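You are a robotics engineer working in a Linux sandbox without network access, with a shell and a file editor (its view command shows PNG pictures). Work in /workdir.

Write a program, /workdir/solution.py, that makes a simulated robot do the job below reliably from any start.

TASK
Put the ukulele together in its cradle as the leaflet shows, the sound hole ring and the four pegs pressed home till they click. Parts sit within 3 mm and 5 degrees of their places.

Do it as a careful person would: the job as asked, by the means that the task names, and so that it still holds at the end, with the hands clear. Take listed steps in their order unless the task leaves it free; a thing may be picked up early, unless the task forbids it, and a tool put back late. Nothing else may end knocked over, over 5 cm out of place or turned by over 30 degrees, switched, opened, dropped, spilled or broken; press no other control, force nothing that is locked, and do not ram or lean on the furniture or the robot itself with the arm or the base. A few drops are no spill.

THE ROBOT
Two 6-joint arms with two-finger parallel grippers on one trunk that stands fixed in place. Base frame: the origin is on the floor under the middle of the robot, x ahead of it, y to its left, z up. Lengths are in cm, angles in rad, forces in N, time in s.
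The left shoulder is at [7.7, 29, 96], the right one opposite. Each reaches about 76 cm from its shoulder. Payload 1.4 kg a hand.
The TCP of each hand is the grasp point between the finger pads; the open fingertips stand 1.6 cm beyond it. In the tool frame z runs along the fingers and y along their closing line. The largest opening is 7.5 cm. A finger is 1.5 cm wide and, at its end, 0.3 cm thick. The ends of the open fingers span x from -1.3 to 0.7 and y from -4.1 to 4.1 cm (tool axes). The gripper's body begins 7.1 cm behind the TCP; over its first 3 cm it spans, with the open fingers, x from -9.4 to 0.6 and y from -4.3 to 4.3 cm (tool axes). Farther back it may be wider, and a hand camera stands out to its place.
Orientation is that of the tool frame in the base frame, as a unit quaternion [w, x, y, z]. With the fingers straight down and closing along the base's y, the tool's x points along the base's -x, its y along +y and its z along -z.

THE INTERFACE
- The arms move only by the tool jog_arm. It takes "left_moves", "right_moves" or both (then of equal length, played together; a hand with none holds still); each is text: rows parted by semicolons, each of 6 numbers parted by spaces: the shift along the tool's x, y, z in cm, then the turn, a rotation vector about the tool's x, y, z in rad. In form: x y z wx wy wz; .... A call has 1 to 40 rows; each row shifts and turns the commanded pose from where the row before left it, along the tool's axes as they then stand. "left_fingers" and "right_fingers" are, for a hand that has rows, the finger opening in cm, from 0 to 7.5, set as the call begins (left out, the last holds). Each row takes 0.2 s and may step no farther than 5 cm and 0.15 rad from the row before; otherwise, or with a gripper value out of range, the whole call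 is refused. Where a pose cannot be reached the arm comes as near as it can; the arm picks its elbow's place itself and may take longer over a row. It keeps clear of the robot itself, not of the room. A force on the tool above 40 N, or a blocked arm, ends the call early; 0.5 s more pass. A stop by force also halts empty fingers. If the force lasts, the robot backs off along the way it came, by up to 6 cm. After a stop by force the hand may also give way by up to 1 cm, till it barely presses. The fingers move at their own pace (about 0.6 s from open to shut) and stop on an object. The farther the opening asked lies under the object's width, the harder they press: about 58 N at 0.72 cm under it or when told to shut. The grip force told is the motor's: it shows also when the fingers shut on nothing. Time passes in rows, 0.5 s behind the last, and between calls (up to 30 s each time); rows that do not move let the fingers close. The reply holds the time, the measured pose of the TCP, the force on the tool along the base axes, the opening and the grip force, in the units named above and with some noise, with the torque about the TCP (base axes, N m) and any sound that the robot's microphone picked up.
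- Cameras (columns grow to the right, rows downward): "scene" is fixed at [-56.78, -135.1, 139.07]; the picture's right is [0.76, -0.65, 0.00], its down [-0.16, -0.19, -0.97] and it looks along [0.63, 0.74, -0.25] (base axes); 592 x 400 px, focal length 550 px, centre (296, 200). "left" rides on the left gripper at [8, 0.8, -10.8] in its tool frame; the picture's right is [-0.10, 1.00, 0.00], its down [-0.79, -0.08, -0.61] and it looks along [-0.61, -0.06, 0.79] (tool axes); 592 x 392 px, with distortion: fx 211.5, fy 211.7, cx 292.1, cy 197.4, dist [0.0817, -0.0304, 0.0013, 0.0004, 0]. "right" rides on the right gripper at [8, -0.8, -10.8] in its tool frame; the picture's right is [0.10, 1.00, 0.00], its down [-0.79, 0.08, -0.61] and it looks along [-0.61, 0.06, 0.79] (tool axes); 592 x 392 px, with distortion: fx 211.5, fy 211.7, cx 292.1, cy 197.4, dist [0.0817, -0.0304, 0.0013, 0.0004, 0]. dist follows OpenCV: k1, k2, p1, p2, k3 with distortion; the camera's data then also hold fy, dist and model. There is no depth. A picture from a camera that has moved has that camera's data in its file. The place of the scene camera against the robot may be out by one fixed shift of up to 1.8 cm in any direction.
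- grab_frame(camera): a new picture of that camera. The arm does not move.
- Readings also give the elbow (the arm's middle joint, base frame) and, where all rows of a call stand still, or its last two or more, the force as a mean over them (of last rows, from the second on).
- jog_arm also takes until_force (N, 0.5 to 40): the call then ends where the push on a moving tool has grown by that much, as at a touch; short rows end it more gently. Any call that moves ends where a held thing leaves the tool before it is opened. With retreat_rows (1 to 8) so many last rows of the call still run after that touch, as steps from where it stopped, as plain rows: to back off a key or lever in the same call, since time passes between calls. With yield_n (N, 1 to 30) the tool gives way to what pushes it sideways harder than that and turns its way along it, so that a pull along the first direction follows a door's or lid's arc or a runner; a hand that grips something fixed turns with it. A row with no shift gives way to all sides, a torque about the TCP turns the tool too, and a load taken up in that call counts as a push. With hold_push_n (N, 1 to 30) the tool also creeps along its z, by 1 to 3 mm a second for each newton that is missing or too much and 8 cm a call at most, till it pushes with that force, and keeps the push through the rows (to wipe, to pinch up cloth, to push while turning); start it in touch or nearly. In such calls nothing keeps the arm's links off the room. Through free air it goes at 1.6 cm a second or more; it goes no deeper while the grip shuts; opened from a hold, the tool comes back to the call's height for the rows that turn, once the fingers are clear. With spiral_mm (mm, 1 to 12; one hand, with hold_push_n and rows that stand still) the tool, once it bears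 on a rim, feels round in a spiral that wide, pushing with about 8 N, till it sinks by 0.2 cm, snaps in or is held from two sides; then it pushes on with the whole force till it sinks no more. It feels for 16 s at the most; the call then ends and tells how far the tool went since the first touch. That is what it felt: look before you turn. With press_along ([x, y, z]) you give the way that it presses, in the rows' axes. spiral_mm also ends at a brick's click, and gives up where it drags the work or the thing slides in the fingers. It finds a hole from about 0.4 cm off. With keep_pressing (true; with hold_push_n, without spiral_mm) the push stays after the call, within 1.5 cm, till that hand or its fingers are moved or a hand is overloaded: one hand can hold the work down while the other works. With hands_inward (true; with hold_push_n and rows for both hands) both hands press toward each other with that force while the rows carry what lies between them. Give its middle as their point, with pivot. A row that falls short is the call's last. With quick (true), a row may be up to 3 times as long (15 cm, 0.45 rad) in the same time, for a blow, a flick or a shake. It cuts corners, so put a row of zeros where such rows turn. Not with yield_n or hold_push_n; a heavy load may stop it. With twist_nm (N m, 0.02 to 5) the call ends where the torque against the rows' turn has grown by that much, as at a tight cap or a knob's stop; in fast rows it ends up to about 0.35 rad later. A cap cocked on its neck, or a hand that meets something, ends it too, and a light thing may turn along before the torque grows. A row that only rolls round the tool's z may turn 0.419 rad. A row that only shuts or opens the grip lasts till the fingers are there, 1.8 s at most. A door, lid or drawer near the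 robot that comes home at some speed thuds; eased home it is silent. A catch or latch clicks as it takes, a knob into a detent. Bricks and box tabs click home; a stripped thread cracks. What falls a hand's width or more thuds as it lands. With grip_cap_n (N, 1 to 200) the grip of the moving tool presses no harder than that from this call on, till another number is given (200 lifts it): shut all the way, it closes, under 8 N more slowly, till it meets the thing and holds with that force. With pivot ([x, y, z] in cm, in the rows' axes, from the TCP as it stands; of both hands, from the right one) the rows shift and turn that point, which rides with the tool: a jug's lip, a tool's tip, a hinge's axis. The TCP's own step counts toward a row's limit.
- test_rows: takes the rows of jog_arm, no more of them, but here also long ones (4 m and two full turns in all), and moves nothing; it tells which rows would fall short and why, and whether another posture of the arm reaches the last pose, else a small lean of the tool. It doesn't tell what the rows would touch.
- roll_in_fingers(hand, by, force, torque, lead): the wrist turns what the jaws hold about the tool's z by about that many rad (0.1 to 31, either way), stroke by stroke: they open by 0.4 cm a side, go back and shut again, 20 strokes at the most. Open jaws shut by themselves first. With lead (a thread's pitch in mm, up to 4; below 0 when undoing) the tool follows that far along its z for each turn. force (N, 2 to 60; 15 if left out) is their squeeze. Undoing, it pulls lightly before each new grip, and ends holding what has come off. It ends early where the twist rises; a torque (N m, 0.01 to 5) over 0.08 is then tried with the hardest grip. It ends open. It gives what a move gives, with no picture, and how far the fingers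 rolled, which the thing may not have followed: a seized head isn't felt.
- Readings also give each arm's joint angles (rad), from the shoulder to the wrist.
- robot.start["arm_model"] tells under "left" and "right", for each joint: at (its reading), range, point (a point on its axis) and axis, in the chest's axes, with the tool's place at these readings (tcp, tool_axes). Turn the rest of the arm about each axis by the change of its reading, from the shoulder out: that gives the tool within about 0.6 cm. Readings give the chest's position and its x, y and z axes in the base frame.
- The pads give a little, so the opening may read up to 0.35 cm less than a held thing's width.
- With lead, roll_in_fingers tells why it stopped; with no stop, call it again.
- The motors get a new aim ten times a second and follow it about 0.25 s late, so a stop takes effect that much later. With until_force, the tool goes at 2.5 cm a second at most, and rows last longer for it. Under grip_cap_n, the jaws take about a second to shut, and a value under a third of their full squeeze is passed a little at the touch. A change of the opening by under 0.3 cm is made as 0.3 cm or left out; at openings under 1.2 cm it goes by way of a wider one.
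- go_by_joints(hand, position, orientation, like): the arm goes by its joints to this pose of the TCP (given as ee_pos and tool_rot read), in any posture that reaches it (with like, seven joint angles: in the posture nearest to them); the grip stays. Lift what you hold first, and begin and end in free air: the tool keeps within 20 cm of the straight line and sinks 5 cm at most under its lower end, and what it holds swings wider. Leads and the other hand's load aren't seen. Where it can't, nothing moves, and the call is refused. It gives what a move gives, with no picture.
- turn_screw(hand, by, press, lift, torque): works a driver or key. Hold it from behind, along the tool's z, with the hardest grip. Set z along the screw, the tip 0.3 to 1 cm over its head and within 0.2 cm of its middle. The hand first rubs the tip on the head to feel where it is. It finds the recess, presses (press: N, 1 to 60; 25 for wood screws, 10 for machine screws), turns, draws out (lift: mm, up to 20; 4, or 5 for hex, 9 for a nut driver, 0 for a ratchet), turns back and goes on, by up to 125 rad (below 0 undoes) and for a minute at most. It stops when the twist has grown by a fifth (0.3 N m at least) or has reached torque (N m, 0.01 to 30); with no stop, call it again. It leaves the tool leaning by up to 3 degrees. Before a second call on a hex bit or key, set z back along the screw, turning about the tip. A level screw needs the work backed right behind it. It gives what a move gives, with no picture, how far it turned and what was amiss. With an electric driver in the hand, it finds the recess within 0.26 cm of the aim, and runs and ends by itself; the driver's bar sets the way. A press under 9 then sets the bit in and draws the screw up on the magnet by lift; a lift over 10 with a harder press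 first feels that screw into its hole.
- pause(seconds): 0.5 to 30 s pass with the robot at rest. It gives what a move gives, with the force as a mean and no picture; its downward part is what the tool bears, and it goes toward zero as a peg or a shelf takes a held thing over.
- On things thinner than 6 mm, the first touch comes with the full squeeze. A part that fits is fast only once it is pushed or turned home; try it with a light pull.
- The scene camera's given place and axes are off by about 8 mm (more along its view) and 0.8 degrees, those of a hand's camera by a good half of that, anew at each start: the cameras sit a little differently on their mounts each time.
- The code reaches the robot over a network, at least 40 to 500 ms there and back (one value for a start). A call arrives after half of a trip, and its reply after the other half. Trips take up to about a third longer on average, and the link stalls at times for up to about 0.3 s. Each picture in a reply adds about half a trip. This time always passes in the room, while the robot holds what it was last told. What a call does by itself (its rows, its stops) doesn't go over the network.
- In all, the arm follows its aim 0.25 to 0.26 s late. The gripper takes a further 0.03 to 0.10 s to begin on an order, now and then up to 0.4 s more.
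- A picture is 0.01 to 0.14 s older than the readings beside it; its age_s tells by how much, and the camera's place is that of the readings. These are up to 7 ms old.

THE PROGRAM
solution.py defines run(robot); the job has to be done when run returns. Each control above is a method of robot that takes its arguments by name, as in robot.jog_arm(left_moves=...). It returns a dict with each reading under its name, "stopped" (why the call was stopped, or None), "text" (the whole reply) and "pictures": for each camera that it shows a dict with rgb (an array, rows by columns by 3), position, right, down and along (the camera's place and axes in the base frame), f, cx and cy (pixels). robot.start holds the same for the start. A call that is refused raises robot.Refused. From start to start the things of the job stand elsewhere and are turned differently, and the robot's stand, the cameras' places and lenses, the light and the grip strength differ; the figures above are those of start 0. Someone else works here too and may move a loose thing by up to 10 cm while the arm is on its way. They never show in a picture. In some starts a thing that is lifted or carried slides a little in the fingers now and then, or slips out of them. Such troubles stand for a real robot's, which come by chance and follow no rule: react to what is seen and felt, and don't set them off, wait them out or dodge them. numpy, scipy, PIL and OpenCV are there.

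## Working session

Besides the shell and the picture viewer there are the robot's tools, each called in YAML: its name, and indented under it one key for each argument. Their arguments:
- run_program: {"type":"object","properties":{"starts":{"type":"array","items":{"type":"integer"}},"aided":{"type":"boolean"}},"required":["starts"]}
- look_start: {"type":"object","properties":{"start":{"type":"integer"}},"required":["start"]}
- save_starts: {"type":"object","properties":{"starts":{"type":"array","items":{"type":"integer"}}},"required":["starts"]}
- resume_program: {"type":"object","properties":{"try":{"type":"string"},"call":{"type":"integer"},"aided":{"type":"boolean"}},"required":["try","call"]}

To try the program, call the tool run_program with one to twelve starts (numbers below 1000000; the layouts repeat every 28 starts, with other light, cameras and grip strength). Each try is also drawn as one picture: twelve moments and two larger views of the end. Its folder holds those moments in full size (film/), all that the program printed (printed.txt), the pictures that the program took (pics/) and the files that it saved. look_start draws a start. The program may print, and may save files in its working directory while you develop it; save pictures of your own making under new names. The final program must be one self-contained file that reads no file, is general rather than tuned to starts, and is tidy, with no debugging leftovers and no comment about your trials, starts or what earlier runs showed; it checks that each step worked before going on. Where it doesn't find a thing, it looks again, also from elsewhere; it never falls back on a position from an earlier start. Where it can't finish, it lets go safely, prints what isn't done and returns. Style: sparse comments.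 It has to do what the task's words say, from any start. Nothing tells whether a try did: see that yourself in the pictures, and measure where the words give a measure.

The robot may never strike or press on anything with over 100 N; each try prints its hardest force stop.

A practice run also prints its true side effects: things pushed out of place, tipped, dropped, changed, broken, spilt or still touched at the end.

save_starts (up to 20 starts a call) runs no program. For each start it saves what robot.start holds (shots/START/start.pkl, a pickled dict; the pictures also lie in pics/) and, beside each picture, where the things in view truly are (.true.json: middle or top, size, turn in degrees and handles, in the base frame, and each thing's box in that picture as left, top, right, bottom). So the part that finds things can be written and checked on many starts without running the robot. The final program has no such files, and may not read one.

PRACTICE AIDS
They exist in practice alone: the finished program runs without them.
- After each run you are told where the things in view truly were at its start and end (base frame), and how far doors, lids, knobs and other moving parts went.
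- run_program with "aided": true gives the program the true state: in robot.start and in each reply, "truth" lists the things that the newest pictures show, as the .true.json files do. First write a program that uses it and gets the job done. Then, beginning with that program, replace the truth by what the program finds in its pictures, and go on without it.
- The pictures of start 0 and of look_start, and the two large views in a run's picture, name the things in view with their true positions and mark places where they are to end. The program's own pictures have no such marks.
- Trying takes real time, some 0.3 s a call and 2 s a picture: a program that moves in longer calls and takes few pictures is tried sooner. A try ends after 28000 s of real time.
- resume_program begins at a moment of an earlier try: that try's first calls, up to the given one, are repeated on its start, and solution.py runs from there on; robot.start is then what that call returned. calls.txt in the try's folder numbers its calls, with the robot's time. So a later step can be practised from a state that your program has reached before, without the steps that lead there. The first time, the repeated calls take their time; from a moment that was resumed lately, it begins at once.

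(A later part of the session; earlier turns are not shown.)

```bash
cd /workdir/dev; cat src/h_scene.py src/i_job.py; cat x1.py
```

```text
# ---------------------------------------------------------------- the scene

SEARCHED = ((-14, 18), (4, 21), (-15, -5), (-13, -24), (11, 13), (-12, -43), (3, -25), (12, 0), (-24, 5), (2, -48), (-24, -30), (0, 0))


class Scene:
    """What is known of the kit, and the moves that serve to see it."""

    def __init__(self, robot):
        self.robot, self.arms = robot, [Arm(robot, name) for name in SIDES]
        self.body = Part('body')
        self.body.found, self.body.flat, self.body.cov = True, True, self.body.doubt((.05, .05, .005), (.03, .03, .3))
        self.fixtures = [Thing(name, shape, mute=name in ('table', 'rails')) for name, shape in FIXTURES.items()] + [self.body]
        self.parts = [Part(kind) for kind in ('neck', 'fretboard', 'ring', 'bridge', 'nut', 'peg', 'peg', 'peg', 'peg', 'saddle')]
        self.views, self.random = [], np.random.default_rng(0)

    def named(self, name):
        return next(thing for thing in self.fixtures + self.parts if thing.name == name)

    def standing(self):
        return [part for part in self.parts if part.found and not part.riding]

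    def things(self, arm):
        return self.fixtures + self.standing() + ([arm.held] if arm.held else []) + hand_things(arm.opening)

    def space(self, without=None):
        return Space([(part.shape, part.T) for part in self.standing() if part is not without])

    def picture(self, arm):
        view = View(self.robot.grab_frame(camera=arm.name)['pictures'][arm.name], arm.T, arm.mount)
        view.cov, view.opening = arm.doubt()[1] + spread(.1, .2), arm.opening
        return view

    def station(self, arm, place, heading, lean):
        """Goes to a pose given in the base frame, well above the table."""
        arm.swing(backward(arm.side, pose(np.multiply(place, (1, arm.side, 1)), leaning(heading * arm.side * DEG, lean * DEG))), 7.5)

    def locate(self, arm):
        """Finds the camera's place on the hand and the board's place before the arm."""
        for place, lean in (((40, 25, 97), 16), ((36, 18, 102), 10), ((42, 32, 104), 8), ((34, 26, 96), 24)):
            self.station(arm, place, 0, lean)
            view, hand = self.picture(arm), hand_things(arm.opening)
            start, cov = view.T, view.cov
            fingers, mounts, view.mount = hand_things(arm.opening, False), [], np.eye(4)
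            for x, z in itertools.product((-.4, .4), (-1.3, 0, 1.3)):
                view.T, view.cov = arm.mount @ pose((0, x, z)), spread(.5, .25)
                mounts.append((agreement(view.fit(fingers, [view], (16, 10, 6, 3, 2)), fingers)[0], view.T))
            share, view.mount = max(mounts, key=lambda mount: mount[0])
            log('mount', share, gap(arm.mount, view.mount)) #DEV
            for seed in range(3 * (share > .75)):
                view.T, view.cov = start, cov
                align_by_colour(view, hand, seed)
                view.cov = spread(1.5, 3)
                view.fit(self.fixtures + hand, [view], (16, 10))
                view.cov = spread(1., 2)
                if agreement(view.fit(self.fixtures + hand, [view], (10, 6, 3)), self.fixtures)[0] > .6:
                    arm.mount = view.mount
                    arm.learn(view.T, view.cov)
                    self.views.append(view)
                    log('located', arm.name, arm.errors[:3], arm.errors[3:9] / DEG) #DEV
                    return
        raise Trouble('the board was not found')

    def begin(self):
        for arm in self.arms:
            self.station(arm, *PARK)
        for arm in self.arms:
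            self.locate(arm)
            self.station(arm, *PARK)

    def park(self, arm):
        T = arm.pose_at(backward(arm.side, pose(np.multiply(PARK[0], (1, arm.side, 1)), leaning(PARK[1] * arm.side * DEG, 0))))
        if norm(gap(arm.T, T)[:3]) > 3:
            self.travel(arm, T)

    def raised(self, arm, T, height):
        """Joint angles for a pose above T, drawn toward the shoulder as far as the reach demands."""
        inward = unit((shoulder(arm.side) + arm.errors[:3] - T[:3, 3]) * (1, 1, 0))
        options = arm.joints(np.array([moved(T, height * (Z + share * inward)) for share in (0, .15, .3, .6, -.3, -.6)]))
        return options[np.argmax(np.minimum(leeway(options), .1))]

    def travel(self, arm, T, opening=None):
        """Takes the hand to a pose, over whatever lies between."""
        for other in self.arms:
            if other is not arm and not self.parking:
                self.parking = True
                try:
                    self.park(other)
                finally:
                    self.parking = False
        space, goal = self.space(), arm.joints(T)
        load = apply(arm.held.T, arm.held.shape.points) if arm.held else np.zeros((0, 3))
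        width, best = max(arm.opening, opening or 0), None
        for up, down in sorted(itertools.product((0, 3, 6, 10, 15), repeat=2), key=sum):
            stops = [self.raised(arm, arm.T, up), self.raised(arm, T, down)]
            poses = np.array([arm.pose_at(q) for q in np.linspace(*stops, 4 + int(abs(stops[1] - stops[0]).max() / .06))])
            room = space.room(arm, moved(poses, -1.2 * Z), width, load).min()
            if min(map(leeway, stops)) > -.05 and (best is None or room > best[0]):
                best = room, up, down, stops
                if room == len(MARGINS):
                    break
        if best is None or best[0] < 1:
            raise Trouble('there is no free way for the %s hand' % arm.name)
        _, up, down, stops = best
        log('travel', arm.name, best[:3], T[:3, 3]) #DEV
        if up:
            arm.line(arm.pose_at(stops[0]), 2.5)
        arm.swing(stops[1] if down else goal, opening)
        if down:
            arm.line(T, 2.)

    def look(self, arm, *focus):
        """Takes a picture and corrects the arm's pose and the near parts' by it; the parts in focus have to show."""
        view, things = self.picture(arm), self.things(arm)
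        riders = [rider for part in [self.body, *self.parts] for rider in part.riders]
        free = [part for part in [self.body, *self.parts] if part in things and part not in riders and
                (part in focus or part.riding or view.range_of(part) < 30)]
        only = self.fixtures + [thing for part in free for thing in part.group()]
        for part in free:
            part.expect(part in focus)
        before = {body: (body.T, body.cov) for body in [view, *free]}
        for reaches in ((12, 6, 3, 2), (24, 16, 10, 6, 3, 2)):
            for body, (T, body.cov) in before.items():
                body.move_to(T)
            view.cov = view.cov * (reaches[0] / 12) ** 3
            result = view.fit(things, [view, *free], reaches, only)
            share, count = agreement(result, {*self.fixtures, *(part for part in free if not part.riding and result[part][0] > .5)})
            if share > .55:
                break
        log('look', arm.name, '%.2f %d' % (share, count), gap(before[view][0], view.T) * (1, 1, 1, 57, 57, 57), *['%s %.2f %d' % (p.name, *result[p]) for p in free]) #DEV
        if share < .45:
            for part in free:
                part.move_to(before[part][0])
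            snap(view, things) #DEV
            raise Trouble('a picture does not match the scene')
        arm.learn(view.T, view.cov)
        self.views = self.views[-5:] + [view]
        if arm.held: log('  held', gap(before[arm.held][0], arm.held.T) * (1, 1, 1, 57, 57, 57), apply(arm.T @ arm.held.T, arm.held.middle), np.arcsin((arm.T @ arm.held.T)[2, :2]) / DEG, truth(arm.held)) #DEV
        for part in free:
            if part is not self.body and result[part][0] < .7 and result[part][1] > 12:
                self.refit(view, things, part, result[part][0], *before[part])
        snap(view, things) #DEV
        for part in focus:
            if not part.found:
                raise Trouble('the %s is not where it was' % part.name)
        return view

    def refit(self, view, things, part, share, T, cov):
        """Tries wider for a part that fits badly, and gives it up if it is clearly gone."""
        best = share, part.T, part.cov
        for k in range(8):
            part.move_to(T)
            part.cov = cov
            part.loosen(.4, 6 if part.name not in ('neck', 'fretboard') else 2)
            if k:
                part.move_to(T @ step(self.random.multivariate_normal(np.zeros(6), part.cov)))
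            share = view.fit(things, [part], (10, 6, 3, 2), part.group())[part][0]
            if share > best[0] + .08:
                best = share, part.T, part.cov
        share, T, part.cov = best
        part.move_to(T)
        there, shown = presence(view, things, part)
        log('  refit', part.name, share, there, shown) #DEV
        if shown > .3 and (share < .35 or share < .55 and there < .4):
            self.lose(part)

    def lose(self, part):
        part.found, self.views = False, self.views[-1:]

    def spot(self, part, view):
        """The best pose that one picture offers for a missing part: its score, the pose, its covariance and flatness."""
        known = self.fixtures + self.standing() + hand_things(view.opening)
        guesses = [(T, None) for T in HOLDERS.get(part.name, []) if all(norm(T[:3, 3] - other.T[:3, 3]) > 1 for other in self.standing())]
        best = (0,)
        for searching in (False, True):
            if searching and best[0] < .75:
                evidence = unexplained(view, known, part.name in ('nut', 'saddle', 'peg'))
                guesses = [(T, floor) for turn in RESTING[part.name] for floor in (0, TABLE_Z, TOP)[:2 + (part.name not in ('neck', 'fretboard'))]
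                           for T in candidates(view, evidence, part.shape, turn, floor, 4)]
            elif searching:
                break
            for part.T, floor in guesses:
                level, start = part.floor(), part.T
                if floor is not None and (level not in (floor, None) or level is None and floor == TOP or part.kept_out()):
                    continue
                part.flat, part.cov = floor is None or level is not None and part.name not in ('neck', 'peg'), part.doubt(.03, .3)
                part.loosen(*((.1, 1) if floor is None else (.6, 3 if part.name == 'neck' else 9)))
                share, count = view.fit(known + [part], [part], (4, 2) if floor is None else (10, 6, 3, 2), [part], 2)[part]
                there, shown = presence(view, known + [part], part)
                score = share * min(there / .75, 1) * min(shown / .6, 1) * min(count / 25, 1) * min(42 / view.range_of(part), 1) ** .5
                if part.kept_out() or part.name == 'saddle' and floor is None and there < .7:
                    score = 0
                if score > best[0] and not any(norm(apply(part.T, part.middle) - place) < 1.5 for place in part.not_at):
                    best = score, part.T, part.cov, part.flat
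        return best

    def viewpoint(self, point, arms):
        """An arm and a pose from which its camera has a free and near view of a point."""
        space, options = self.space(), []
        for arm in arms:
            heading = np.arctan2(*(point - shoulder(arm.side) - arm.errors[:3])[1::-1])
            draws = self.random.uniform((-.6, -.15, .15, 19), (.6, .9, .62, 44), (400, 4))
            turns = np.array([leaning(heading + a, lean) for a, lean, _, _ in draws])
            rays = (turns @ rot(-draws[:, 2:3] * Y))[..., 2]
            poses = np.array([pose(point - d * ray - R @ arm.mount[:3, 3], R) for R, ray, d in zip(turns, rays, draws[:, 3])])
            sight = point - rays[:, None] * np.arange(1.5, 16, .5)[:, None]
            able = (leeway(arm.joints(poses)) > .1) & (space.room(arm, moved(poses, -2.5 * Z), 7.5) == len(MARGINS))
            cost = draws[:, 3] + 14 * rays[:, 2] + 30 * (sight[..., 2] < space.heights[cells(sight)]).any(1) + 5 * abs(draws[:, 0])
            cost += 6 * (norm(arm.T[:3, 3] - poses[:, :3, 3]) > 30) + 12 * (norm(arm.T[:3, 3] - poses[:, :3, 3]) < 5)
            options += [(c, arm, T) for c, T in zip(cost[able], poses[able])]
        if not options:
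            raise Trouble('a place cannot be looked at')
        return min(options, key=lambda option: option[0])[1:]

    def look_at(self, point, *focus, arms=None):
        arm, T = self.viewpoint(np.array(point, float), arms or self.arms)
        self.travel(arm, T, 7.5)
        return self.look(arm, *focus)

    def find(self, part):
        """Seeks a part in the latest pictures, then in new ones from all over the board."""
        places, views = list(SEARCHED), self.views
        if part.cov is not None:
            places.sort(key=lambda place: norm(place - part.T[:2, 3]))
        part.not_at, suspect = [], None
        for _ in range(40):
            score, *found = max([self.spot(part, view) for view in views], key=lambda result: result[0])
            middle = apply(found[0], part.middle) if score > .45 else None
            log('find', part.name, score, middle) #DEV
            again = suspect is not None and middle is not None and norm(middle - suspect) < 1.5
            if score > (.6 if again else .85 if part.name == 'saddle' else .72):
                part.found, (part.T, part.cov, part.flat) = True, found
                return
            if suspect is not None:
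                part.not_at.append(suspect)
            suspect = None if again else middle
            if suspect is None:
                places.append(places.pop(0))
            views = [self.look_at((*places[-1], 0) if suspect is None else suspect)]
        raise Trouble('the %s was not found' % part.name)


PARK = ((22, 42, 99), 30, 0)
SNAPS = [0] #DEV
def snap(view, things): #DEV
    import sys; sys.path.insert(0, '/workdir/dev'); import viz #DEV
    SNAPS[0] += 1; cv2.imwrite('o%03d.jpg' % SNAPS[0], viz.overlay(None, view, things, 2, spacing=3)); log('  snap', SNAPS[0]) #DEV
# ---------------------------------------------------------------- the job

FINGERTIPS, TIP = np.array([(0, 0, 1.2)]), np.array([.6, 0, 1.49])


class Job(Scene):
    def __init__(self, robot):
        super().__init__(robot)
        self.parking = False
        self.seats = seats_of(self.named('body'), self.named('neck'), self.named('bridge'))

    def pick(self, arm, part, grasp):
        grasps = GRASPS[part.name]
        G, width, planned = grasps.T[grasp], grasps.width[grasp], part.T
        self.travel(arm, backed(part.T @ G, HOVER), opening_for(width, GAP + .4))
        part.loosen(.3, 3)
        self.look(arm, part)
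        if part.name == 'ring':
            G = min((turn @ G for turn in SYMMETRIES['ring']), key=lambda G: norm(gap(planned @ grasps.T[grasp], part.T @ G)[3:]))
        change = gap(planned @ grasps.T[grasp], part.T @ G)
        if norm(change[:3]) > 1.2 or norm(change[3:]) > 10 * DEG:
            raise Trouble('the %s lies otherwise than planned' % part.name)
        way = (part.T @ G)[:3, 2]
        arm.line(backed(part.T @ G, 2), opening=opening_for(width))
        self.look(arm, part)
        T = part.T @ G
        arm.settle(backed(T, 1.6), FINGERTIPS, way, .08)
        if arm.advance(T, FINGERTIPS, way, stride=.45) and arm.short_of(T, FINGERTIPS, way) > .3:
            raise Trouble('the fingers met something beside the %s' % part.name)
        arm.relax()
        arm.settle(T, FINGERTIPS, 0 * way, .1, 3)
        arm.grip(0)
        log('gripped', part.name, width, arm.opening, gap(T, arm.T) * (1, 1, 1, 57, 57, 57)) #DEV
        if not width - .55 < arm.opening < width + .3:
            arm.grip(opening_for(width))
            raise Trouble('the %s was missed' % part.name)
        tip = pose(FINGERTIPS[0])
        slip = gap(tip, inv(arm.T) @ part.T @ G @ tip) * (1, 0, 1, 0, 1, 0)
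        part.T, part.riding, part.flat, arm.held = tip @ step(slip) @ inv(G @ tip), True, False, part
        part.cov = part.doubt(.04, 1.5)
        arm.relax()

    def lift(self, arm):
        arm.line(moved(arm.T, 2.8 * Z), .8)
        self.look(arm, arm.held)

    def release(self, arm):
        part = arm.held
        arm.relax()
        T = arm.T
        arm.grip(min(arm.opening + 1, 7.5))
        part.T, part.riding, part.flat, arm.held = T @ part.T, False, False, None
        part.cov = part.doubt(.12, 2.5)
        arm.line(backed(arm.T, 2), .6)
        arm.line(moved(backed(arm.T, 2), Z), 1.5, opening=7.5 if part.name != 'peg' else 4)

    def put_down(self, arm, spot):
        part = arm.held
        self.travel(arm, moved(spot @ inv(part.T), 2 * Z))
        self.look(arm, part)
        arm.advance(spot @ inv(part.T), FINGERTIPS, -Z, .2, .35, patience=.6)
        self.release(arm)
        self.look(arm, part)

    def insert(self, arm, seat, turn):
        part, deep = arm.held, seat.entry > 2
        goal = lambda: seat.T @ turn @ inv(part.T)
        hover = lambda gap: moved(goal(), -(seat.entry + gap) * seat.way)
        probes = lambda: apply(part.T, seat.probes)
        left = lambda: arm.short_of(goal(), probes(), seat.way)
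        focus = [part] + ([seat.carrier] if seat.carrier in self.parts else [])
        self.travel(arm, hover(1.5))
        self.look(arm, *focus)
        for attempt in range(5):
            if attempt % 3 == 0 or deep:
                arm.line(hover(.45))
                arm.settle(hover(.45), probes(), seat.way, .1, 4)
                self.look(arm, *focus)
            off = self.random.normal(0, .02 * min(attempt, 5), 3)
            off -= (off @ seat.way) * seat.way
            arm.settle(moved(hover(.35), off), probes(), seat.way, .04)
            if deep:
                poke = .6 if part.name == 'neck' else .9
                log('poke', off, truth(part)) #DEV
                arm.advance(moved(hover(-poke), off), probes(), seat.way, 0, .25, poke - .2)
                self.look(arm, *focus)
                log('poked', left(), gap(seat.T @ turn, arm.T @ part.T) * (1, 1, 1, 57, 57, 57), truth(part)) #DEV
                if left() < seat.entry - poke / 2:
                    middle = probes().mean(0) - 2 * part.T[:3, :3] @ seat.local_way
                    if part.name == 'neck':
                        arm.press(goal(), middle, seat.way, 7, .3, sway=1.3 * DEG)
                    else:
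                        arm.squeeze(10)
                        log('STEER') #DEV
                        arm.advance(goal(), apply(part.T, [(-6.3, 0, 0)]), seat.way, 2.5, .35, patience=3)
                        arm.squeeze(200)
                        self.look(arm, *focus)
                        log('pushed', left(), gap(seat.T @ turn, arm.T @ part.T) * (1, 1, 1, 57, 57, 57), truth(part)) #DEV
                        if left() < seat.short:
                            arm.relax()
                            seat.clicked = arm.press(goal(), middle, seat.way, 12, 1.5, .7)
            else:
                arm.advance(moved(goal(), off), probes(), seat.way, .3, .25, seat.entry - .3)
            log('insert', part.name, attempt, left(), off, (apply(goal(), probes()) - apply(arm.T, probes())).ravel()) #DEV
            if left() < seat.short:
                return
            arm.relax()
            arm.line(moved(arm.T, -(seat.entry + .35 - left()) * seat.way), .5)
        raise Trouble('the %s does not go in' % part.name)

    def press_down(self, part, seat, spot, opening, limit):
        """Presses on a spot of a part with the fingertips."""
        place, space, options = apply(part.T, spot), self.space(), []
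        for arm in self.arms:
            turns = np.array([leaning(a * DEG, lean * DEG) for a in range(0, 360, 10) for lean in (8, 16, 24, 32, 40, 46)])
            poses = np.array([pose(place - R @ TIP, R) for R in turns])
            cost = strain(arm, [moved(poses, -1.5 * Z), moved(poses, 3 * Z)], [(space, moved(poses, .9 * Z), opening)])
            cost += 1.5 * (1 + turns[:, 2, 2]) + .4 * norm(turns[:, :, 0] - arm.T[:3, 0]) + .02 * norm(place - arm.T[:3, 3])
            options.append((cost.min(), arm, turns[cost.argmin()]))
        cost, arm, R = min(options, key=lambda option: option[0])
        if np.isinf(cost):
            raise Trouble('the %s cannot be pressed' % part.name)
        self.travel(arm, pose(place + 2.2 * Z - R @ TIP, R), opening)
        self.look(arm, part)
        T, arm.heard = pose(apply(part.T, spot) - R @ TIP, R), ''
        arm.settle(moved(T, .9 * Z), TIP[None], -Z, .08, 4)
        arm.advance(T, TIP[None], -Z, 3, .3, patience=.5)
        seat.clicked = arm.press(T, TIP, -Z, limit, 1.5) or seat.clicked
        arm.relax()
        arm.line(moved(arm.T, 3.5 * Z), opening=5)
        part.loosen(.3, 3)
        self.look(arm, part)

    def misfit(self, part, seat):
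        """How far a part is from its seat, in cm at its middle and in degrees."""
        errors = [(norm(apply(part.T, part.middle) - apply(seat.T @ turn, part.middle)), norm(gap(seat.T @ turn, part.T)[3:]) / DEG)
                  for turn in SYMMETRIES.get(part.name, [np.eye(4)])]
        return min(errors, key=lambda error: error[1])

    def fit_part(self, part, seat):
        for _ in range(3):
            space = self.space(part)
            route = plan(self.arms, part, seat, space, space, lambda arm: 0)
            if not np.isfinite(route.cost):
                raise Trouble('no grasp')
            G = GRASPS[part.name].T[route.grasp]
            log('ROUTE', part.name, route.cost, route.arm.name, 'lean/tilt', np.arcsin(G[2, :2]) / DEG, G[:3, 3], isinstance(route.target, tuple)) #DEV
            arm = route.arm
            self.pick(arm, part, route.grasp)
            self.lift(arm)
            if isinstance(route.target, tuple):
                arm.heard = ''
                self.insert(arm, *route.target)
                arm.relax()
                self.look(arm, part)
                log('HELD', gap(seat.T, arm.T @ part.T) * (1, 1, 1, 57, 57, 57), truth(part)) #DEV
                self.release(arm)
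                self.look(arm, part)
                log('RELEASED', part.name, np.array(self.misfit(part, seat)), gap(seat.T, part.T) * (1, 1, 1, 57, 57, 57), seat.clicked) #DEV
                if part.name == 'ring':
                    self.press_down(part, seat, (0, 0, .32), 4.35, 18)
                log('PLACED', part.name, np.array(self.misfit(part, seat)), gap(seat.T, part.T) * (1, 1, 1, 57, 57, 57), seat.clicked, truth(part)) #DEV
                part.seat = seat
                if part.name != 'neck':
                    seat.carrier.riders.append(part)
                return
            self.put_down(arm, route.target)
TRUTH['also']=('neck',)
n=job.parts[0]; n.T=job.seats[0].T@pose(turn=rot(YAW0*DEG*Z)); n.cov=n.doubt(.1,.5)
def expect(self, watched, old=Part.expect):
    if self.riding and self.name=='peg':
        A = np.block([[self.T[:3, :3].T, self.T[:3, :3].T @ np.cross(np.eye(3), PADS - self.T[:3, 3])], [np.zeros((3, 3)), self.T[:3, :3].T]])
        self.cov = A @ spread((.05, .03, .03), (.4, .5, .4)) @ A.T
    else: old(self, watched)
Part.expect=expect
def insert(self, arm, seat, turn):
    part, neck = arm.held, seat.carrier
    goal = lambda: seat.T @ turn @ inv(part.T)
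    probes = lambda: apply(part.T, seat.probes)
    left = lambda: arm.short_of(goal(), probes(), seat.way)
    sign=np.sign(seat.way[0])
    def aim(depth, pitch=.5):
        yaw=gap(self.seats[0].T, neck.T)[5]
        tip=seat.T[:3,3]-(seat.entry-depth)*seat.way
        R=rot((sign*1.*DEG-yaw)*Z)@rot(-sign*pitch*DEG*Y)@(seat.T@turn)[:3,:3]
        return pose(tip,R)@inv(part.T)
    self.travel(arm, aim(-1.5)); self.look(arm, part, neck)
    for attempt in range(4):
        arm.line(aim(-.45)); arm.settle(aim(-.45), probes(), seat.way, .1, 4); self.look(arm, part, neck)
        arm.settle(aim(-.35), probes(), seat.way, .04)
        log('GO', gap(seat.T@turn, arm.T@part.T)*(1,1,1,57,57,57), gap(self.seats[0].T, neck.T)[5]/DEG, truth(part))
        arm.heard=''
        way=(aim(0,0)@part.T)[:3,0]
        T=moved(aim(0), 6.*way)
        arm.advance(moved(aim(0), 2.*way), probes(), way, 0, .35, patience=.5)
        break
    def depth():
        t={x['name']:x['centre'] for x in sorted(TRUTH['now'],key=lambda x:x['centre'][2])}
        return t['friction peg'][0]+3.65-(58+1.48*(t['ukulele neck'][0]-58)-2.3)
    log('DEPTH',depth())
    arm.advance(moved(aim(0), 3.*way), probes(), way, 0, .35, patience=.5)
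    L=self.arms[0]; self.parking=True
    place=np.array([.7,-17.5,TOP])
    turns = np.array([leaning(a * DEG, lean * DEG) for a in range(-60, -20, 5) for lean in (24, 32, 40, 46, 52)])
    poses = np.array([pose(place - R @ TIP, R) for R in turns])
    cost = strain(L, [moved(poses, -1.5 * Z), moved(poses, 3 * Z)]) + 1.5 * (1 + turns[:, 2, 2])
    R=turns[cost.argmin()]; log('hold',cost.min(),R[:,2])
    self.travel(L, pose(place + 2.5 * Z - R @ TIP, R), 1.5)
    self.look(L)
    T=pose(place - R @ TIP, R)
    L.settle(moved(T, .9 * Z), TIP[None], -Z, .1, 4)
    L.advance(T, TIP[None], -Z, 3, .3, patience=.5)
    L.press(T, TIP, -Z, 9, 2.5, 1.6)
    point=probes()[0]
    T=pose(apply(arm.T,point),rot(1.*DEG*Z)@aim(0,0)[:3,:3])@pose(-point)
    try: seat.clicked=arm.press(T, point, way, 25, 4, .7)
    finally:
        log('DEPTH',depth(),truth(part))
        self.look(arm, part, neck)
    arm.relax(); L.relax(); L.line(moved(L.T,3*Z))
Job.insert=insert
```

```bash
cd /workdir/dev; cat src/b_shapes.py; cat src/c_vision.py
```

```text
# ---------------------------------------------------------------- shapes

FELT, WOOD, ROSE, BONE, BLACK, MAPLE, CREAM, TABLE, BRASS, HAND, DARK, ROOM = range(12)
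COLOURS = np.array([(77, 100, 118), (163, 93, 52), (76, 52, 42), (195, 190, 175), (38, 38, 40),
                    (157, 127, 82), (186, 166, 131), (134, 103, 77), (165, 120, 30), (58, 56, 53),
                    (36, 16, 5), (150, 140, 115)], float)


def area_vector(loop):
    return np.cross(loop, np.roll(loop, -1, -2)).sum(-2) / 2


def level(outline, z):
    return np.c_[outline, np.full(len(outline), z)]


def circle(radius, x=0., y=0., n=12):
    a = (np.arange(n) + .5) * 2 * np.pi / n
    return np.c_[np.cos(a), np.sin(a)] * radius * (1 + 3.3 / n ** 2) + (x, y)


def rectangle(x0, x1, y0, y1):
    return np.array([(x0, y0), (x1, y0), (x1, y1), (x0, y1)], float)


def mirrored(half):
    half = np.array(half, float)
    return np.r_[half, half[::-1] * (-1, 1)]


def rounded(line):
    pairs = np.stack([.75 * line[:-1] + .25 * line[1:], .25 * line[:-1] + .75 * line[1:]], 1)
    return np.r_[line[:1], pairs.reshape(-1, 2)[1:-1], line[-1:]]


class Shape:
    """A solid as flat faces, with the edges between them."""

    def __init__(self):
        self.faces, self.edges, self.bold = [], [], None

    def loft(self, rings, material, bore=None):
        rings = np.array(rings, float)
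        axis = unit(area_vector(rings[0]))
        if axis @ (rings[-1] - rings[0]).sum(0) < 0:
            rings, axis = rings[:, ::-1], -axis
        walls = [rings]
        if bore is not None:
            bore = np.array(bore, float)
            walls.append(bore[:, ::-1] if area_vector(bore[0]) @ axis > 0 else bore)
        self.faces.append(([w[0][::-1] for w in walls], -axis, material))
        self.faces.append(([w[-1] for w in walls], axis, material))
        for w in walls:
            ahead = np.roll(w, -1, 1)
            quads = np.stack([w[:-1], ahead[:-1], ahead[1:], w[1:]], 2)
            normals = unit(area_vector(quads))
            self.faces += [([q], n, material) for q, n in zip(quads.reshape(-1, 4, 3), normals.reshape(-1, 3))]
            cap = np.broadcast_to(axis, normals[:1].shape)
            around = np.stack([w, ahead, np.r_[-cap, normals], np.r_[normals, cap]], 2)
            along = np.stack([w[:-1], w[1:], np.roll(normals, 1, 1), normals], 2)
            self.edges += [around.reshape(-1, 4, 3), along.reshape(-1, 4, 3)]
        return self

    def prism(self, outline, z0, z1, material, bore=None):
        bore = None if bore is None else [level(bore, z0), level(bore, z1)]
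        return self.loft([level(outline, z0), level(outline, z1)], material, bore)

    def box(self, x0, x1, y0, y1, z0, z1, material):
        return self.prism(rectangle(x0, x1, y0, y1), z0, z1, material)

    def pin(self, x, y, z):
        return self.loft([level(circle(r, x, y, 8), z + h) for r, h in ((v(0.22), 0), (v(0.21), v(0.36)), (v(0.16), v(0.52)))], BONE)

    def mark(self, loop, normal, material, hole=None):
        loops = [l if (area_vector(l) @ normal > 0) == (k == 0) else l[::-1]
                 for k, l in enumerate([loop] if hole is None else [loop, hole])]
        loops = [l + .004 * normal for l in loops]
        self.faces.append((loops, normal, material))
        for l in loops:
            self.edges.append(np.stack([l, np.roll(l, -1, 0), 0 * l + normal, 0 * l - normal], 1))
        return self

    def done(self):
        fans = [[(f[0][0], a, b) for l in f for a, b in zip(l, np.roll(l, -1, 0))][1:] if len(f) > 1 else
                [(f[0][0], a, b) for a, b in zip(f[0][1:-1], f[0][2:])] for f, _, _ in self.faces]
        self.triangles = np.array([t for fan in fans for t in fan])
        self.counts = np.array([len(fan) for fan in fans])
        self.centres = np.array([f[0].mean(0) for f, _, _ in self.faces])
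        self.normals = np.array([n for _, n, _ in self.faces])
        self.materials = np.array([m for _, _, m in self.faces])
        self.edges = np.concatenate(self.edges)
        self.sharp = (self.edges[:, 2] * self.edges[:, 3]).sum(1) < .65
        self.low, self.high = self.edges[:, :2].min((0, 1)), self.edges[:, :2].max((0, 1))
        self.points = np.concatenate([np.linspace(a, b, 1 + int(norm(b - a)), endpoint=False) for a, b in self.edges[:, :2]])
        self.points = self.points[np.unique(np.round(self.points / .4), axis=0, return_index=True)[1]]
        return self

    def cast(self, origin, rays):
        """Depth and face number where rays from one point first meet the solid."""
        depth, face = np.full(len(rays), np.inf), np.zeros(len(rays), int)
        ends = (np.array([self.low - .01, self.high + .01]) - origin)[:, None] / (rays + 1e-12)
        near = np.flatnonzero(ends.max(0).min(1) > np.maximum(ends.min(0).max(1), 0))
        height = ((self.centres - origin) * self.normals).sum(1)
        front = np.flatnonzero(height < 0)
        if len(near) and len(front):
            corners = self.triangles[np.repeat(height < 0, self.counts)] - origin
            sides = np.cross(corners, np.roll(corners, -1, 1))
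            volume = (sides[:, 0] * corners[:, 2]).sum(1)
            sign = np.where(abs(volume) > 1e-9, np.sign(volume), 0)
            sides, d = (sides * sign[:, None, None]).astype(np.float32), rays[near].T.astype(np.float32)
            inside = (sides[:, 0] @ d >= 0) & (sides[:, 1] @ d >= 0) & (sides[:, 2] @ d >= 0)
            starts = np.cumsum(self.counts[front]) - self.counts[front]
            f, r = np.nonzero(np.add.reduceat(inside * sign.astype(np.int8)[:, None], starts, dtype=np.int8))
            f, r = front[f], near[r]
            t = abs(height[f] / ((self.normals[f] * rays[r]).sum(1) - 1e-12))
            order = np.argsort(-t)
            depth[r[order]], face[r[order]] = t[order], f[order]
        return depth, face


TOP = 5.6
TABLE_Z = -.9
SOUND_HOLE_Y = v(-3.54)
BRIDGE_PIN = (v(2.8), v(5.14))
NECK_PINS = (v(-3.31), v(-14.93))
NECK_DEPTH = v(4.15)
GROOVE = (v(-17.87), v(-18.47))
HEAD_HALF = 2.3
PEG_HOLES = v(-21.08) + v(-2.12) * np.arange(4)
PEG_HOLE_Z = v(-0.91)
PEG_RESTS = -6.7 + 4.2 * np.arange(4)


def board_shape():
    s = Shape().box(-22.5, 9.5, -54, 26, TABLE_Z, 0, TABLE).done()
    s.materials[1] = FELT
    return s


def table_shape():
    return Shape().box(-29, 50, -90, 60, TABLE_Z - 3, TABLE_Z, TABLE).done()


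def body_shape():
    side = rounded(np.array([
        (.5, v(11.84)), (2, v(11.74)), (3.6, v(11.41)), (5, v(10.77)), (v(6.34), 9.8), (v(7.35), 8.4), (v(7.82), 6.8),
        (v(7.98), 5.2), (v(7.63), 3.5), (v(7.05), 1.8), (v(6.25), 0), (v(5.39), -1.4), (v(5.1), -2.7), (v(5.49), -4.2),
        (v(5.79), -6), (v(6.13), -7.8), (v(5.81), -9.2), (v(5.2), -10.4), (4.1, v(-11.36)), (2.8, v(-11.9)), (2, -12)]))
    s = Shape().prism(mirrored(side), 0, TOP - NECK_DEPTH, WOOD)
    s.prism(mirrored(np.r_[side, [(v(0.79), -12), (v(1.19), v(-10.41))]]), TOP - NECK_DEPTH, TOP, WOOD)
    s.mark(level(circle(v(2.12), 0, SOUND_HOLE_Y, 24), TOP), Z, DARK)
    return s.pin(BRIDGE_PIN[0], BRIDGE_PIN[1], TOP).pin(-BRIDGE_PIN[0], BRIDGE_PIN[1], TOP).done()


def cradle_shape():
    s, height, radius = Shape(), v(2.12), v(0.73)
    for x, y in ((v(6.21), v(-2.2)), (v(5.64), v(-11.33)), (v(6.91), v(10.54))):
        s.prism(circle(radius, x, y), 0, height, MAPLE).prism(circle(radius, -x, y), 0, height, MAPLE)
    return s.done()


def crutch_shape(x, y0, y1, outer, inner, seat, top):
    outline = mirrored([(outer, 0), (outer, top), (inner, top), (inner, seat)]) + (x, 0)
    return Shape().loft([level(outline, y)[:, [0, 2, 1]] for y in (y0, y1)], MAPLE).done()


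def peg_rests_shape():
    s, fork = Shape(), mirrored([(v(0.78), 0), (v(0.8), v(1.72)), (v(0.42), v(1.73)), (.3, 1.3)])
    y0, y1, half, y2, y3, top = v(-45.2), v(-46.04), v(0.38), v(-49.93), v(-51.31), v(1.25)
    for x in PEG_RESTS:
        s.loft([level(fork + (x, 0), y)[:, [0, 2, 1]] for y in (y0, y1)], MAPLE)
        s.box(x - half, x + half, y3, y2, 0, top, MAPLE)
    return s.done()


def holder_shape(x, length):
    return Shape().box(x - length, x + length, 19.7, 21.3, 0, v(1.06), MAPLE).done()


def rails_shape():
    return Shape().box(-19.8, -16.2, 19, 20, 0, .8, MAPLE).box(-19.8, -16.2, 4, 5, 0, .8, MAPLE).done()


def neck_shape():
    """Origin: the middle of the shoulder's top edge."""
    def section(y, half, side, depth, foot, top=0.):
        return level(mirrored([(half, top), (half, -side), (.8 * half + .2 * foot, -.4 * side - .6 * depth), (foot, -depth)]), y)[:, [0, 2, 1]]

    wide, narrow, thick, floor = v(2.2), v(1.81), v(1.82), v(-0.32)
    half = lambda y: wide + (narrow - wide) * y / GROOVE[0]
    s = Shape().loft([section(0, wide, v(0.87), NECK_DEPTH, v(0.65)), section(-1.5, half(-1.5), v(0.56), NECK_DEPTH, v(0.9)),
                      section(-3.2, half(-3.2), v(0.66), v(1.53), v(0.9)), section(-5, half(-5), v(0.48), v(1.28), v(1)),
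                      section(GROOVE[0], narrow, v(0.28), v(1.57), v(0.57))], WOOD)
    s.prism(mirrored([(v(1.15), 1.5), (v(0.77), 0)]), -NECK_DEPTH, 0, WOOD)
    s.box(-narrow, narrow, GROOVE[1], GROOVE[0], -thick, floor, WOOD)
    head = mirrored([(narrow, GROOVE[1]), (HEAD_HALF, v(-19.85)), (HEAD_HALF, v(-28.94)), (v(0.74), -30)])
    half_slot, y0, y1 = v(1.19), v(-20.19), v(-28.37)
    s.prism(head, -thick, 0, WOOD, mirrored([(half_slot - .25, y0), (half_slot, y0 - .25), (half_slot, y1 + .25), (half_slot - .25, y1)]))
    for k, y in enumerate(PEG_HOLES):
        side = 1 if k % 2 else -1
        s.mark(level(circle(v(0.58), y, PEG_HOLE_Z), side * HEAD_HALF)[:, [2, 0, 1]], side * X, BRASS)
    return s.pin(0, NECK_PINS[0], 0).pin(0, NECK_PINS[1], 0).done()


def fretboard_shape():
    """Origin: on the underside, over the neck's origin."""
    end, top = v(-17.91), v(0.52)
    s = Shape().prism(mirrored([(v(2.26), end + 21), (v(1.78), end)]), 0, top, ROSE)
    for y in NECK_PINS:
        s.mark(level(circle(v(0.22), 0, y), top), Z, DARK)
    s.bold, half = sum(map(len, s.edges)), .07
    for y in v(-17.92) + v(34.57) * (1 - 2 ** (-np.arange(1, 16) / 12)):
        s.mark(level(rectangle(-1.75, 1.75, y - half, y + half), top + .04), Z, BONE)
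    return s.done()


def strip_shape(length, thickness, material):
    return Shape().box(-length / 2, length / 2, -thickness / 2, thickness / 2, 0, 1.1, material).done()


def ring_shape():
    """Origin: the middle of the flange's underside."""
    top, foot, inner = v(0.32), v(-0.78), circle(v(1.77), n=28)
    outside = [level(circle(r, n=28), z) for r, z in ((2.08, foot), (2.08, 0), (2.8, 0), (2.8, top))]
    s = Shape().loft(outside, BONE, [level(inner, foot), level(inner, top)])
    return s.mark(level(circle(v(2.37), n=28), top), Z, BLACK, level(circle(v(2.19), n=28), top)).done()


def bridge_shape():
    """Origin: on the underside, between the pin holes."""
    top, y0, y1 = v(0.8), v(-1.1), v(1.07)
    s = Shape().prism(mirrored([(3.25, y0), (3.4, y0 + .15), (3.4, y1 - .15), (3.25, y1)]), 0, top, ROSE)
    s.box(-v(2.22), v(2.14), v(0.3), v(1.03), top, v(0.91), CREAM)
    s.mark(level(rectangle(-v(2.25), v(2.23), v(-0.69), v(-0.33)), top), Z, DARK)
    for x in (-BRIDGE_PIN[0], BRIDGE_PIN[0]):
        s.mark(level(circle(v(0.22), x, 0), top), Z, DARK)
    return s.done()


def peg_shape():
    """Origin: the tip; the peg points along x."""
    turned = ((0, v(0.2)), (v(-0.27), v(0.29)), (v(-4.35), v(0.34)), (v(-4.38), v(0.53)), (v(-4.67), v(0.52)), (-5.1, v(0.41)))
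    s = Shape().loft([level(circle(r), x)[:, [2, 0, 1]] for x, r in turned], BLACK)
    button = mirrored([(v(0.43), v(-5.12)), (.95, v(-5.69)), (.95, v(-6.88)), (v(0.45), -7.3)])[:, ::-1]
    return s.prism(button, -v(0.31), v(0.32), BONE).done()


def finger_shape(side):
    """In the tool's axes, with the pad at y = 0."""
    cuts = ((v(1.49), v(0.62), v(-0.58), v(-0.01), v(0.26)), (v(-1.13), v(0.61), v(-2.84), v(0.05), v(0.73)), (-5.5, .6, v(-6.25), v(0.38), v(2.56)))
    return Shape().loft([level(rectangle(back, front, side * pad, side * thick), z) for z, front, back, pad, thick in cuts], HAND).done()


def palm_shape():
    s = Shape().box(-9.4, .9, -6.5, 6.5, -10, -6.25, HAND)
    return s.prism(circle(3.2, -4.4), -20, -10, HAND).done()


FIXTURES = dict(
    table=table_shape(), board=board_shape(), cradle=cradle_shape(),
    neck_rest=crutch_shape(0, v(-25.96), v(-28.05), v(2.93), v(2.41), v(3.79), v(4.92)),
    neck_stand=crutch_shape(-16.5, v(-31.99), v(-34.03), v(2.98), v(2.49), v(2.37), v(3.52)),
    peg_rests=peg_rests_shape(), nut_holder=holder_shape(-3.5, v(2.31)), saddle_holder=holder_shape(4, v(2.69)),
    rails=rails_shape())
SHAPES = dict(body=body_shape(), neck=neck_shape(), fretboard=fretboard_shape(), nut=strip_shape(3.6, v(0.51), BLACK),
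              ring=ring_shape(), bridge=bridge_shape(), saddle=strip_shape(4.4, v(0.3), BONE), peg=peg_shape())
FINGERS = {side: finger_shape(side) for side in (-1, 1)}
PALM = palm_shape()
# ---------------------------------------------------------------- seeing

def tones(rgb):
    r, g, b = np.moveaxis(np.maximum(rgb, 0) + 6, -1, 0)
    return np.stack([np.log(r + g + b), (r - b) / (r + b), (r - g) / (r + g)], -1)


def unlikeness(rgb):
    """For each material, how little each pixel looks like it."""
    rgb = cv2.GaussianBlur(rgb, (0, 0), .6)
    blue = rgb[(tones(rgb)[..., 1] < -.08) & (rgb.sum(2) > 120)]
    gain = COLOURS[FELT] / np.median(blue, 0) if len(blue) > 3000 else 1
    seen, known = tones(rgb * gain).astype(np.float32), tones(.9 * COLOURS).astype(np.float32)
    width = np.float32([.3, .06, .035]) + np.float32([0, .25, .25]) * abs(known)
    width[FELT, 0], width[WOOD, 0], width[BONE, 0] = .5, .45, .2
    return np.array([np.minimum((((seen - k) / w) ** 2).sum(2), 9) for k, w in zip(known, width)])


class Thing:
    """A shape at a pose in the world or, while it rides with a hand, in that hand's tool frame."""

    def __init__(self, name, shape, T=None, riding=False, mute=False):
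        self.name, self.shape, self.riding, self.mute = name, shape, riding, mute
        self.T = np.eye(4) if T is None else T
        self.cov, self.riders = None, []

    def move_to(self, T):
        for rider in self.riders:
            rider.move_to(T @ inv(self.T) @ rider.T)
        self.T = T

    def group(self):
        return [self] + [thing for rider in self.riders for thing in rider.group()]


def hand_things(opening, riding=True):
    fingers = [Thing('finger', FINGERS[s], pose(s * opening / 2 * Y), riding, mute=riding) for s in (-1, 1)]
    return fingers + [Thing('palm', PALM, None, riding, mute=True)]


class View:
    """A picture, with the pose of the tool in the world and of the camera on the tool."""

    def __init__(self, picture, T, mount):
        self.rgb = picture['rgb'].astype(np.float32)
        self.f = np.array([picture['f'], picture.get('fy', picture['f'])])
        self.centre = np.array([picture['cx'], picture['cy']])
        self.dist = picture.get('dist', np.zeros(5))
        self.T, self.mount, self.cov, self.cost = T, mount, None, unlikeness(self.rgb)

    def move_to(self, T):
        self.T = T

    def frame(self, thing):
        """From the thing's axes to the camera's."""
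        return inv(self.mount if thing.riding else self.T @ self.mount) @ thing.T

    def range_of(self, thing):
        """Distance to the nearest point of a thing that is in the picture."""
        p = apply(self.frame(thing), thing.shape.points)
        return norm(p[(p[:, 2] > 1) & self.within(p[:, :2] / np.maximum(p[:, 2:], 1))]).min(initial=999)

    def pixels(self, u):
        k1, k2, p1, p2, k3 = self.dist
        x, y = u[..., 0], u[..., 1]
        r = np.minimum(x * x + y * y, 3.2)
        bent = np.stack([x * k + 2 * p1 * x * y + p2 * (r + 2 * x * x), y * k + p1 * (r + 2 * y * y) + 2 * p2 * x * y], -1)
        return bent * self.f + self.centre

    def within(self, u, margin=3):
        p = self.pixels(u)
        return ((p > margin) & (p < np.array(self.rgb.shape[1::-1]) - 1 - margin)).all(-1)

    def colours(self, u):
        return cv2.remap(self.rgb, self.pixels(u).astype(np.float32), None, cv2.INTER_CUBIC, borderMode=cv2.BORDER_REPLICATE)

    def cast(self, things, u):
        """Depth, thing number, material and expected colour along rays of the camera."""
        rays = np.c_[u, np.ones(len(u))]
        depth, owner = np.full(len(u), np.inf), np.full(len(u), -1)
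        material, upward = np.full(len(u), ROOM), np.ones(len(u))
        up = (self.T @ self.mount)[2, :3]
        for k, thing in enumerate(things):
            F = self.frame(thing)
            d, face = thing.shape.cast(inv(F)[:3, 3], rays @ F[:3, :3])
            hit = d < depth
            depth[hit], owner[hit], material[hit] = d[hit], k, thing.shape.materials[face[hit]]
            upward[hit] = thing.shape.normals[face[hit]] @ F[:3, :3].T @ up
        return depth, owner, material, COLOURS[material] * (.56 + .44 * np.maximum(upward, -.3))[:, None]

    def outline(self, things, spacing=3., only=None, fine=True):
        """Points on the edges that should show, with the step in colour expected across each."""
        found = []
        for k, thing in enumerate(things):
            if thing.mute or (only is not None and thing not in only):
                continue
            F, edges = self.frame(thing), thing.shape.edges
            facing = (edges[:, 2:] * (inv(F)[:3, 3] - edges[:, :1])).sum(2) > 0
            index = np.flatnonzero(np.where(thing.shape.sharp, facing.any(1), facing[:, 0] != facing[:, 1])[:None if fine else thing.shape.bold])
            a, b = apply(F, edges[index, 0]), apply(F, edges[index, 1])
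            pieces = np.ceil(norm(b - a) / 2).astype(int)
            e = np.repeat(np.arange(len(a)), pieces)
            start = (np.arange(len(e)) - np.repeat(np.cumsum(pieces) - pieces, pieces)) / pieces[e]
            p = a[e] + start[:, None] * (b - a)[e]
            q = p + (b - a)[e] / pieces[e, None]
            length = norm(p[:, :2] / np.maximum(p[:, 2:], 1) - q[:, :2] / np.maximum(q[:, 2:], 1)) * self.f[0]
            length *= (np.minimum(p[:, 2], q[:, 2]) > 2) & (norm(p[:, :2] + q[:, :2]) < 1.9 * (p[:, 2] + q[:, 2]))
            total = np.r_[0, np.cumsum(length)]
            at = np.arange(spacing / 2, total[-1], spacing * (2 if norm(thing.shape.high - thing.shape.low) > 60 else 1))
            i = np.searchsorted(total, at) - 1
            share = start[i] + (at - total[i]) / length[i] / pieces[e[i]]
            e = e[i]
            found.append(np.c_[np.full(len(e), k), index[e], share, a[e] + share[:, None] * (b - a)[e], (b - a)[e]])
        found = np.concatenate(found) if found else np.zeros((0, 9))
        found = found[self.within(found[:, 3:5] / found[:, 5:6])]
        owner, point, along = found[:, 0].astype(int), found[:, 3:6], found[:, 6:]
        u = point[:, :2] / point[:, 2:]
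        across = unit((along[:, :2] - u * along[:, 2:])[:, ::-1] * (1, -1))
        offset = across * .15 / self.f[0]
        depth, hit, material, colour = (v.reshape(2, len(u), *v.shape[1:]) for v in self.cast(things, np.r_[u - offset, u + offset]))
        change, ahead = colour[1] - colour[0], point[:, 2] - depth
        keep = (ahead.max(0) < .02 * point[:, 2]) & ((hit == owner) & (ahead > -.04 * point[:, 2])).any(0) & (norm(change) > 24)
        trust = np.where(material[0] == material[1], .4, 1.) * np.where((material == ROOM).any(0), .4, 1.)
        return dict(owner=owner[keep], edge=found[keep, 1].astype(int), share=found[keep, 2], point=point[keep], u=u[keep],
                    across=across[keep], change=change[keep], trust=trust[keep])

    def profiles(self, line, reach):
        """How well the picture shows the expected step, at half pixels across each edge point."""
        s = np.arange(-reach - 1, reach + 1.25, .5)
        u = line['u'][:, None] + s[:, None] * line['across'][:, None] / self.f[0]
        side = line['across'][:, None, ::-1] * (1, -1) * .8 / self.f[0]
        colour = (self.colours(u - side) + self.colours(u) + self.colours(u + side)) / 3
        slope = (colour[:, 4:] - colour[:, :-4]) / 2
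        size = norm(line['change'])[:, None]
        alike = np.maximum((slope * line['change'][:, None]).sum(2) / size, 0)
        return s[2:-2], alike / size * 6 * (alike / (norm(slope) + 1e-6)) ** 2 * self.within(u[:, 2:-2], 1)

    def matches(self, line, reach):
        """Offsets and strengths of the likeliest places of each edge point."""
        s, response = self.profiles(line, reach)
        before, here, after = response[:, :-2], response[:, 1:-1], response[:, 2:]
        peak = (here > before) & (here >= after) & (here > .15)
        place = s[1:-1] + .25 * (before - after) / np.minimum(before - 2 * here + after, -1e-6)
        best = np.argsort(-here * peak, 1)[:, :4]
        strength = np.minimum(np.take_along_axis(here * peak, best, 1), 1.2) ** 1.5
        return np.where(strength > 0, np.take_along_axis(place, best, 1), 0), strength

    def slopes(self, things, line, point, free):
        """Pixels across each edge point for a unit of each free pose's shift and turn."""
        u = point[:, :2] / point[:, 2:]
        g = np.c_[line['across'], -(line['across'] * u).sum(1)] * self.f[0] / point[:, 2:]
        riding = np.array([t.riding for t in things])[line['owner']]
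        blocks = []
        for body in free:
            F = inv(self.mount) if body is self else self.frame(body)
            local = g @ F[:3, :3]
            acts = -1. * ~riding if body is self else np.array([t in body.group() for t in things])[line['owner']]
            blocks.append(np.c_[local, np.cross(apply(inv(F), point), local)] * acts[:, None])
        return np.concatenate(blocks, 1)

    def fit(self, things, free, reaches=(6, 3), only=None, spacing=3.):
        """Moves the free poses (things, and the view itself) till the edges lie on the picture's.

        Returns for each thing the share of its edge points that the picture bears out, and their number.
        """
        prior = [body.T for body in free]
        firmness = np.zeros((6 * len(free), 6 * len(free)))
        for k, body in enumerate(free):
            firmness[6 * k:6 * k + 6, 6 * k:6 * k + 6] = np.linalg.inv(body.cov)
        for reach in reaches:
            line = self.outline(things, spacing * (1.6 if reach > 8 else 1), only, reach < 4)
            if len(line['u']) < 6:
                return {thing: (0., 0) for thing in things}
            place, strength = self.matches(line, reach)
            J = self.slopes(things, line, line['point'], free)
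            off = np.concatenate([gap(T, body.T) for T, body in zip(prior, free)])
            d = np.zeros(len(off))
            for width in np.r_[np.geomspace(reach / 2, max(reach / 8, .7), 6), max(reach / 8, .7)]:
                rest = place - (J @ d)[:, None]
                w = strength * np.exp(-.5 * (rest / width) ** 2)
                w *= line['trust'][:, None] / (w.sum(1, keepdims=True) + .25) / (1 + width ** 2 / 2)
                H = (J.T * w.sum(1)) @ J + firmness
                d = np.linalg.solve(H, J.T @ (w * place).sum(1) - firmness @ off)
            for k, body in enumerate(free):
                body.move_to(body.T @ step(d[6 * k:6 * k + 6]))
        cov = np.linalg.inv(H)
        for k, body in enumerate(free):
            body.cov = cov[6 * k:6 * k + 6, 6 * k:6 * k + 6]
        met = ((abs(place - (J @ d)[:, None]) < 1.2) & (strength > .12)).any(1) * line['trust']
        count = np.bincount(line['owner'], line['trust'], len(things))
        share = np.bincount(line['owner'], met, len(things)) / np.maximum(count, 1e-6)
        return dict(zip(things, zip(share, count)))
```

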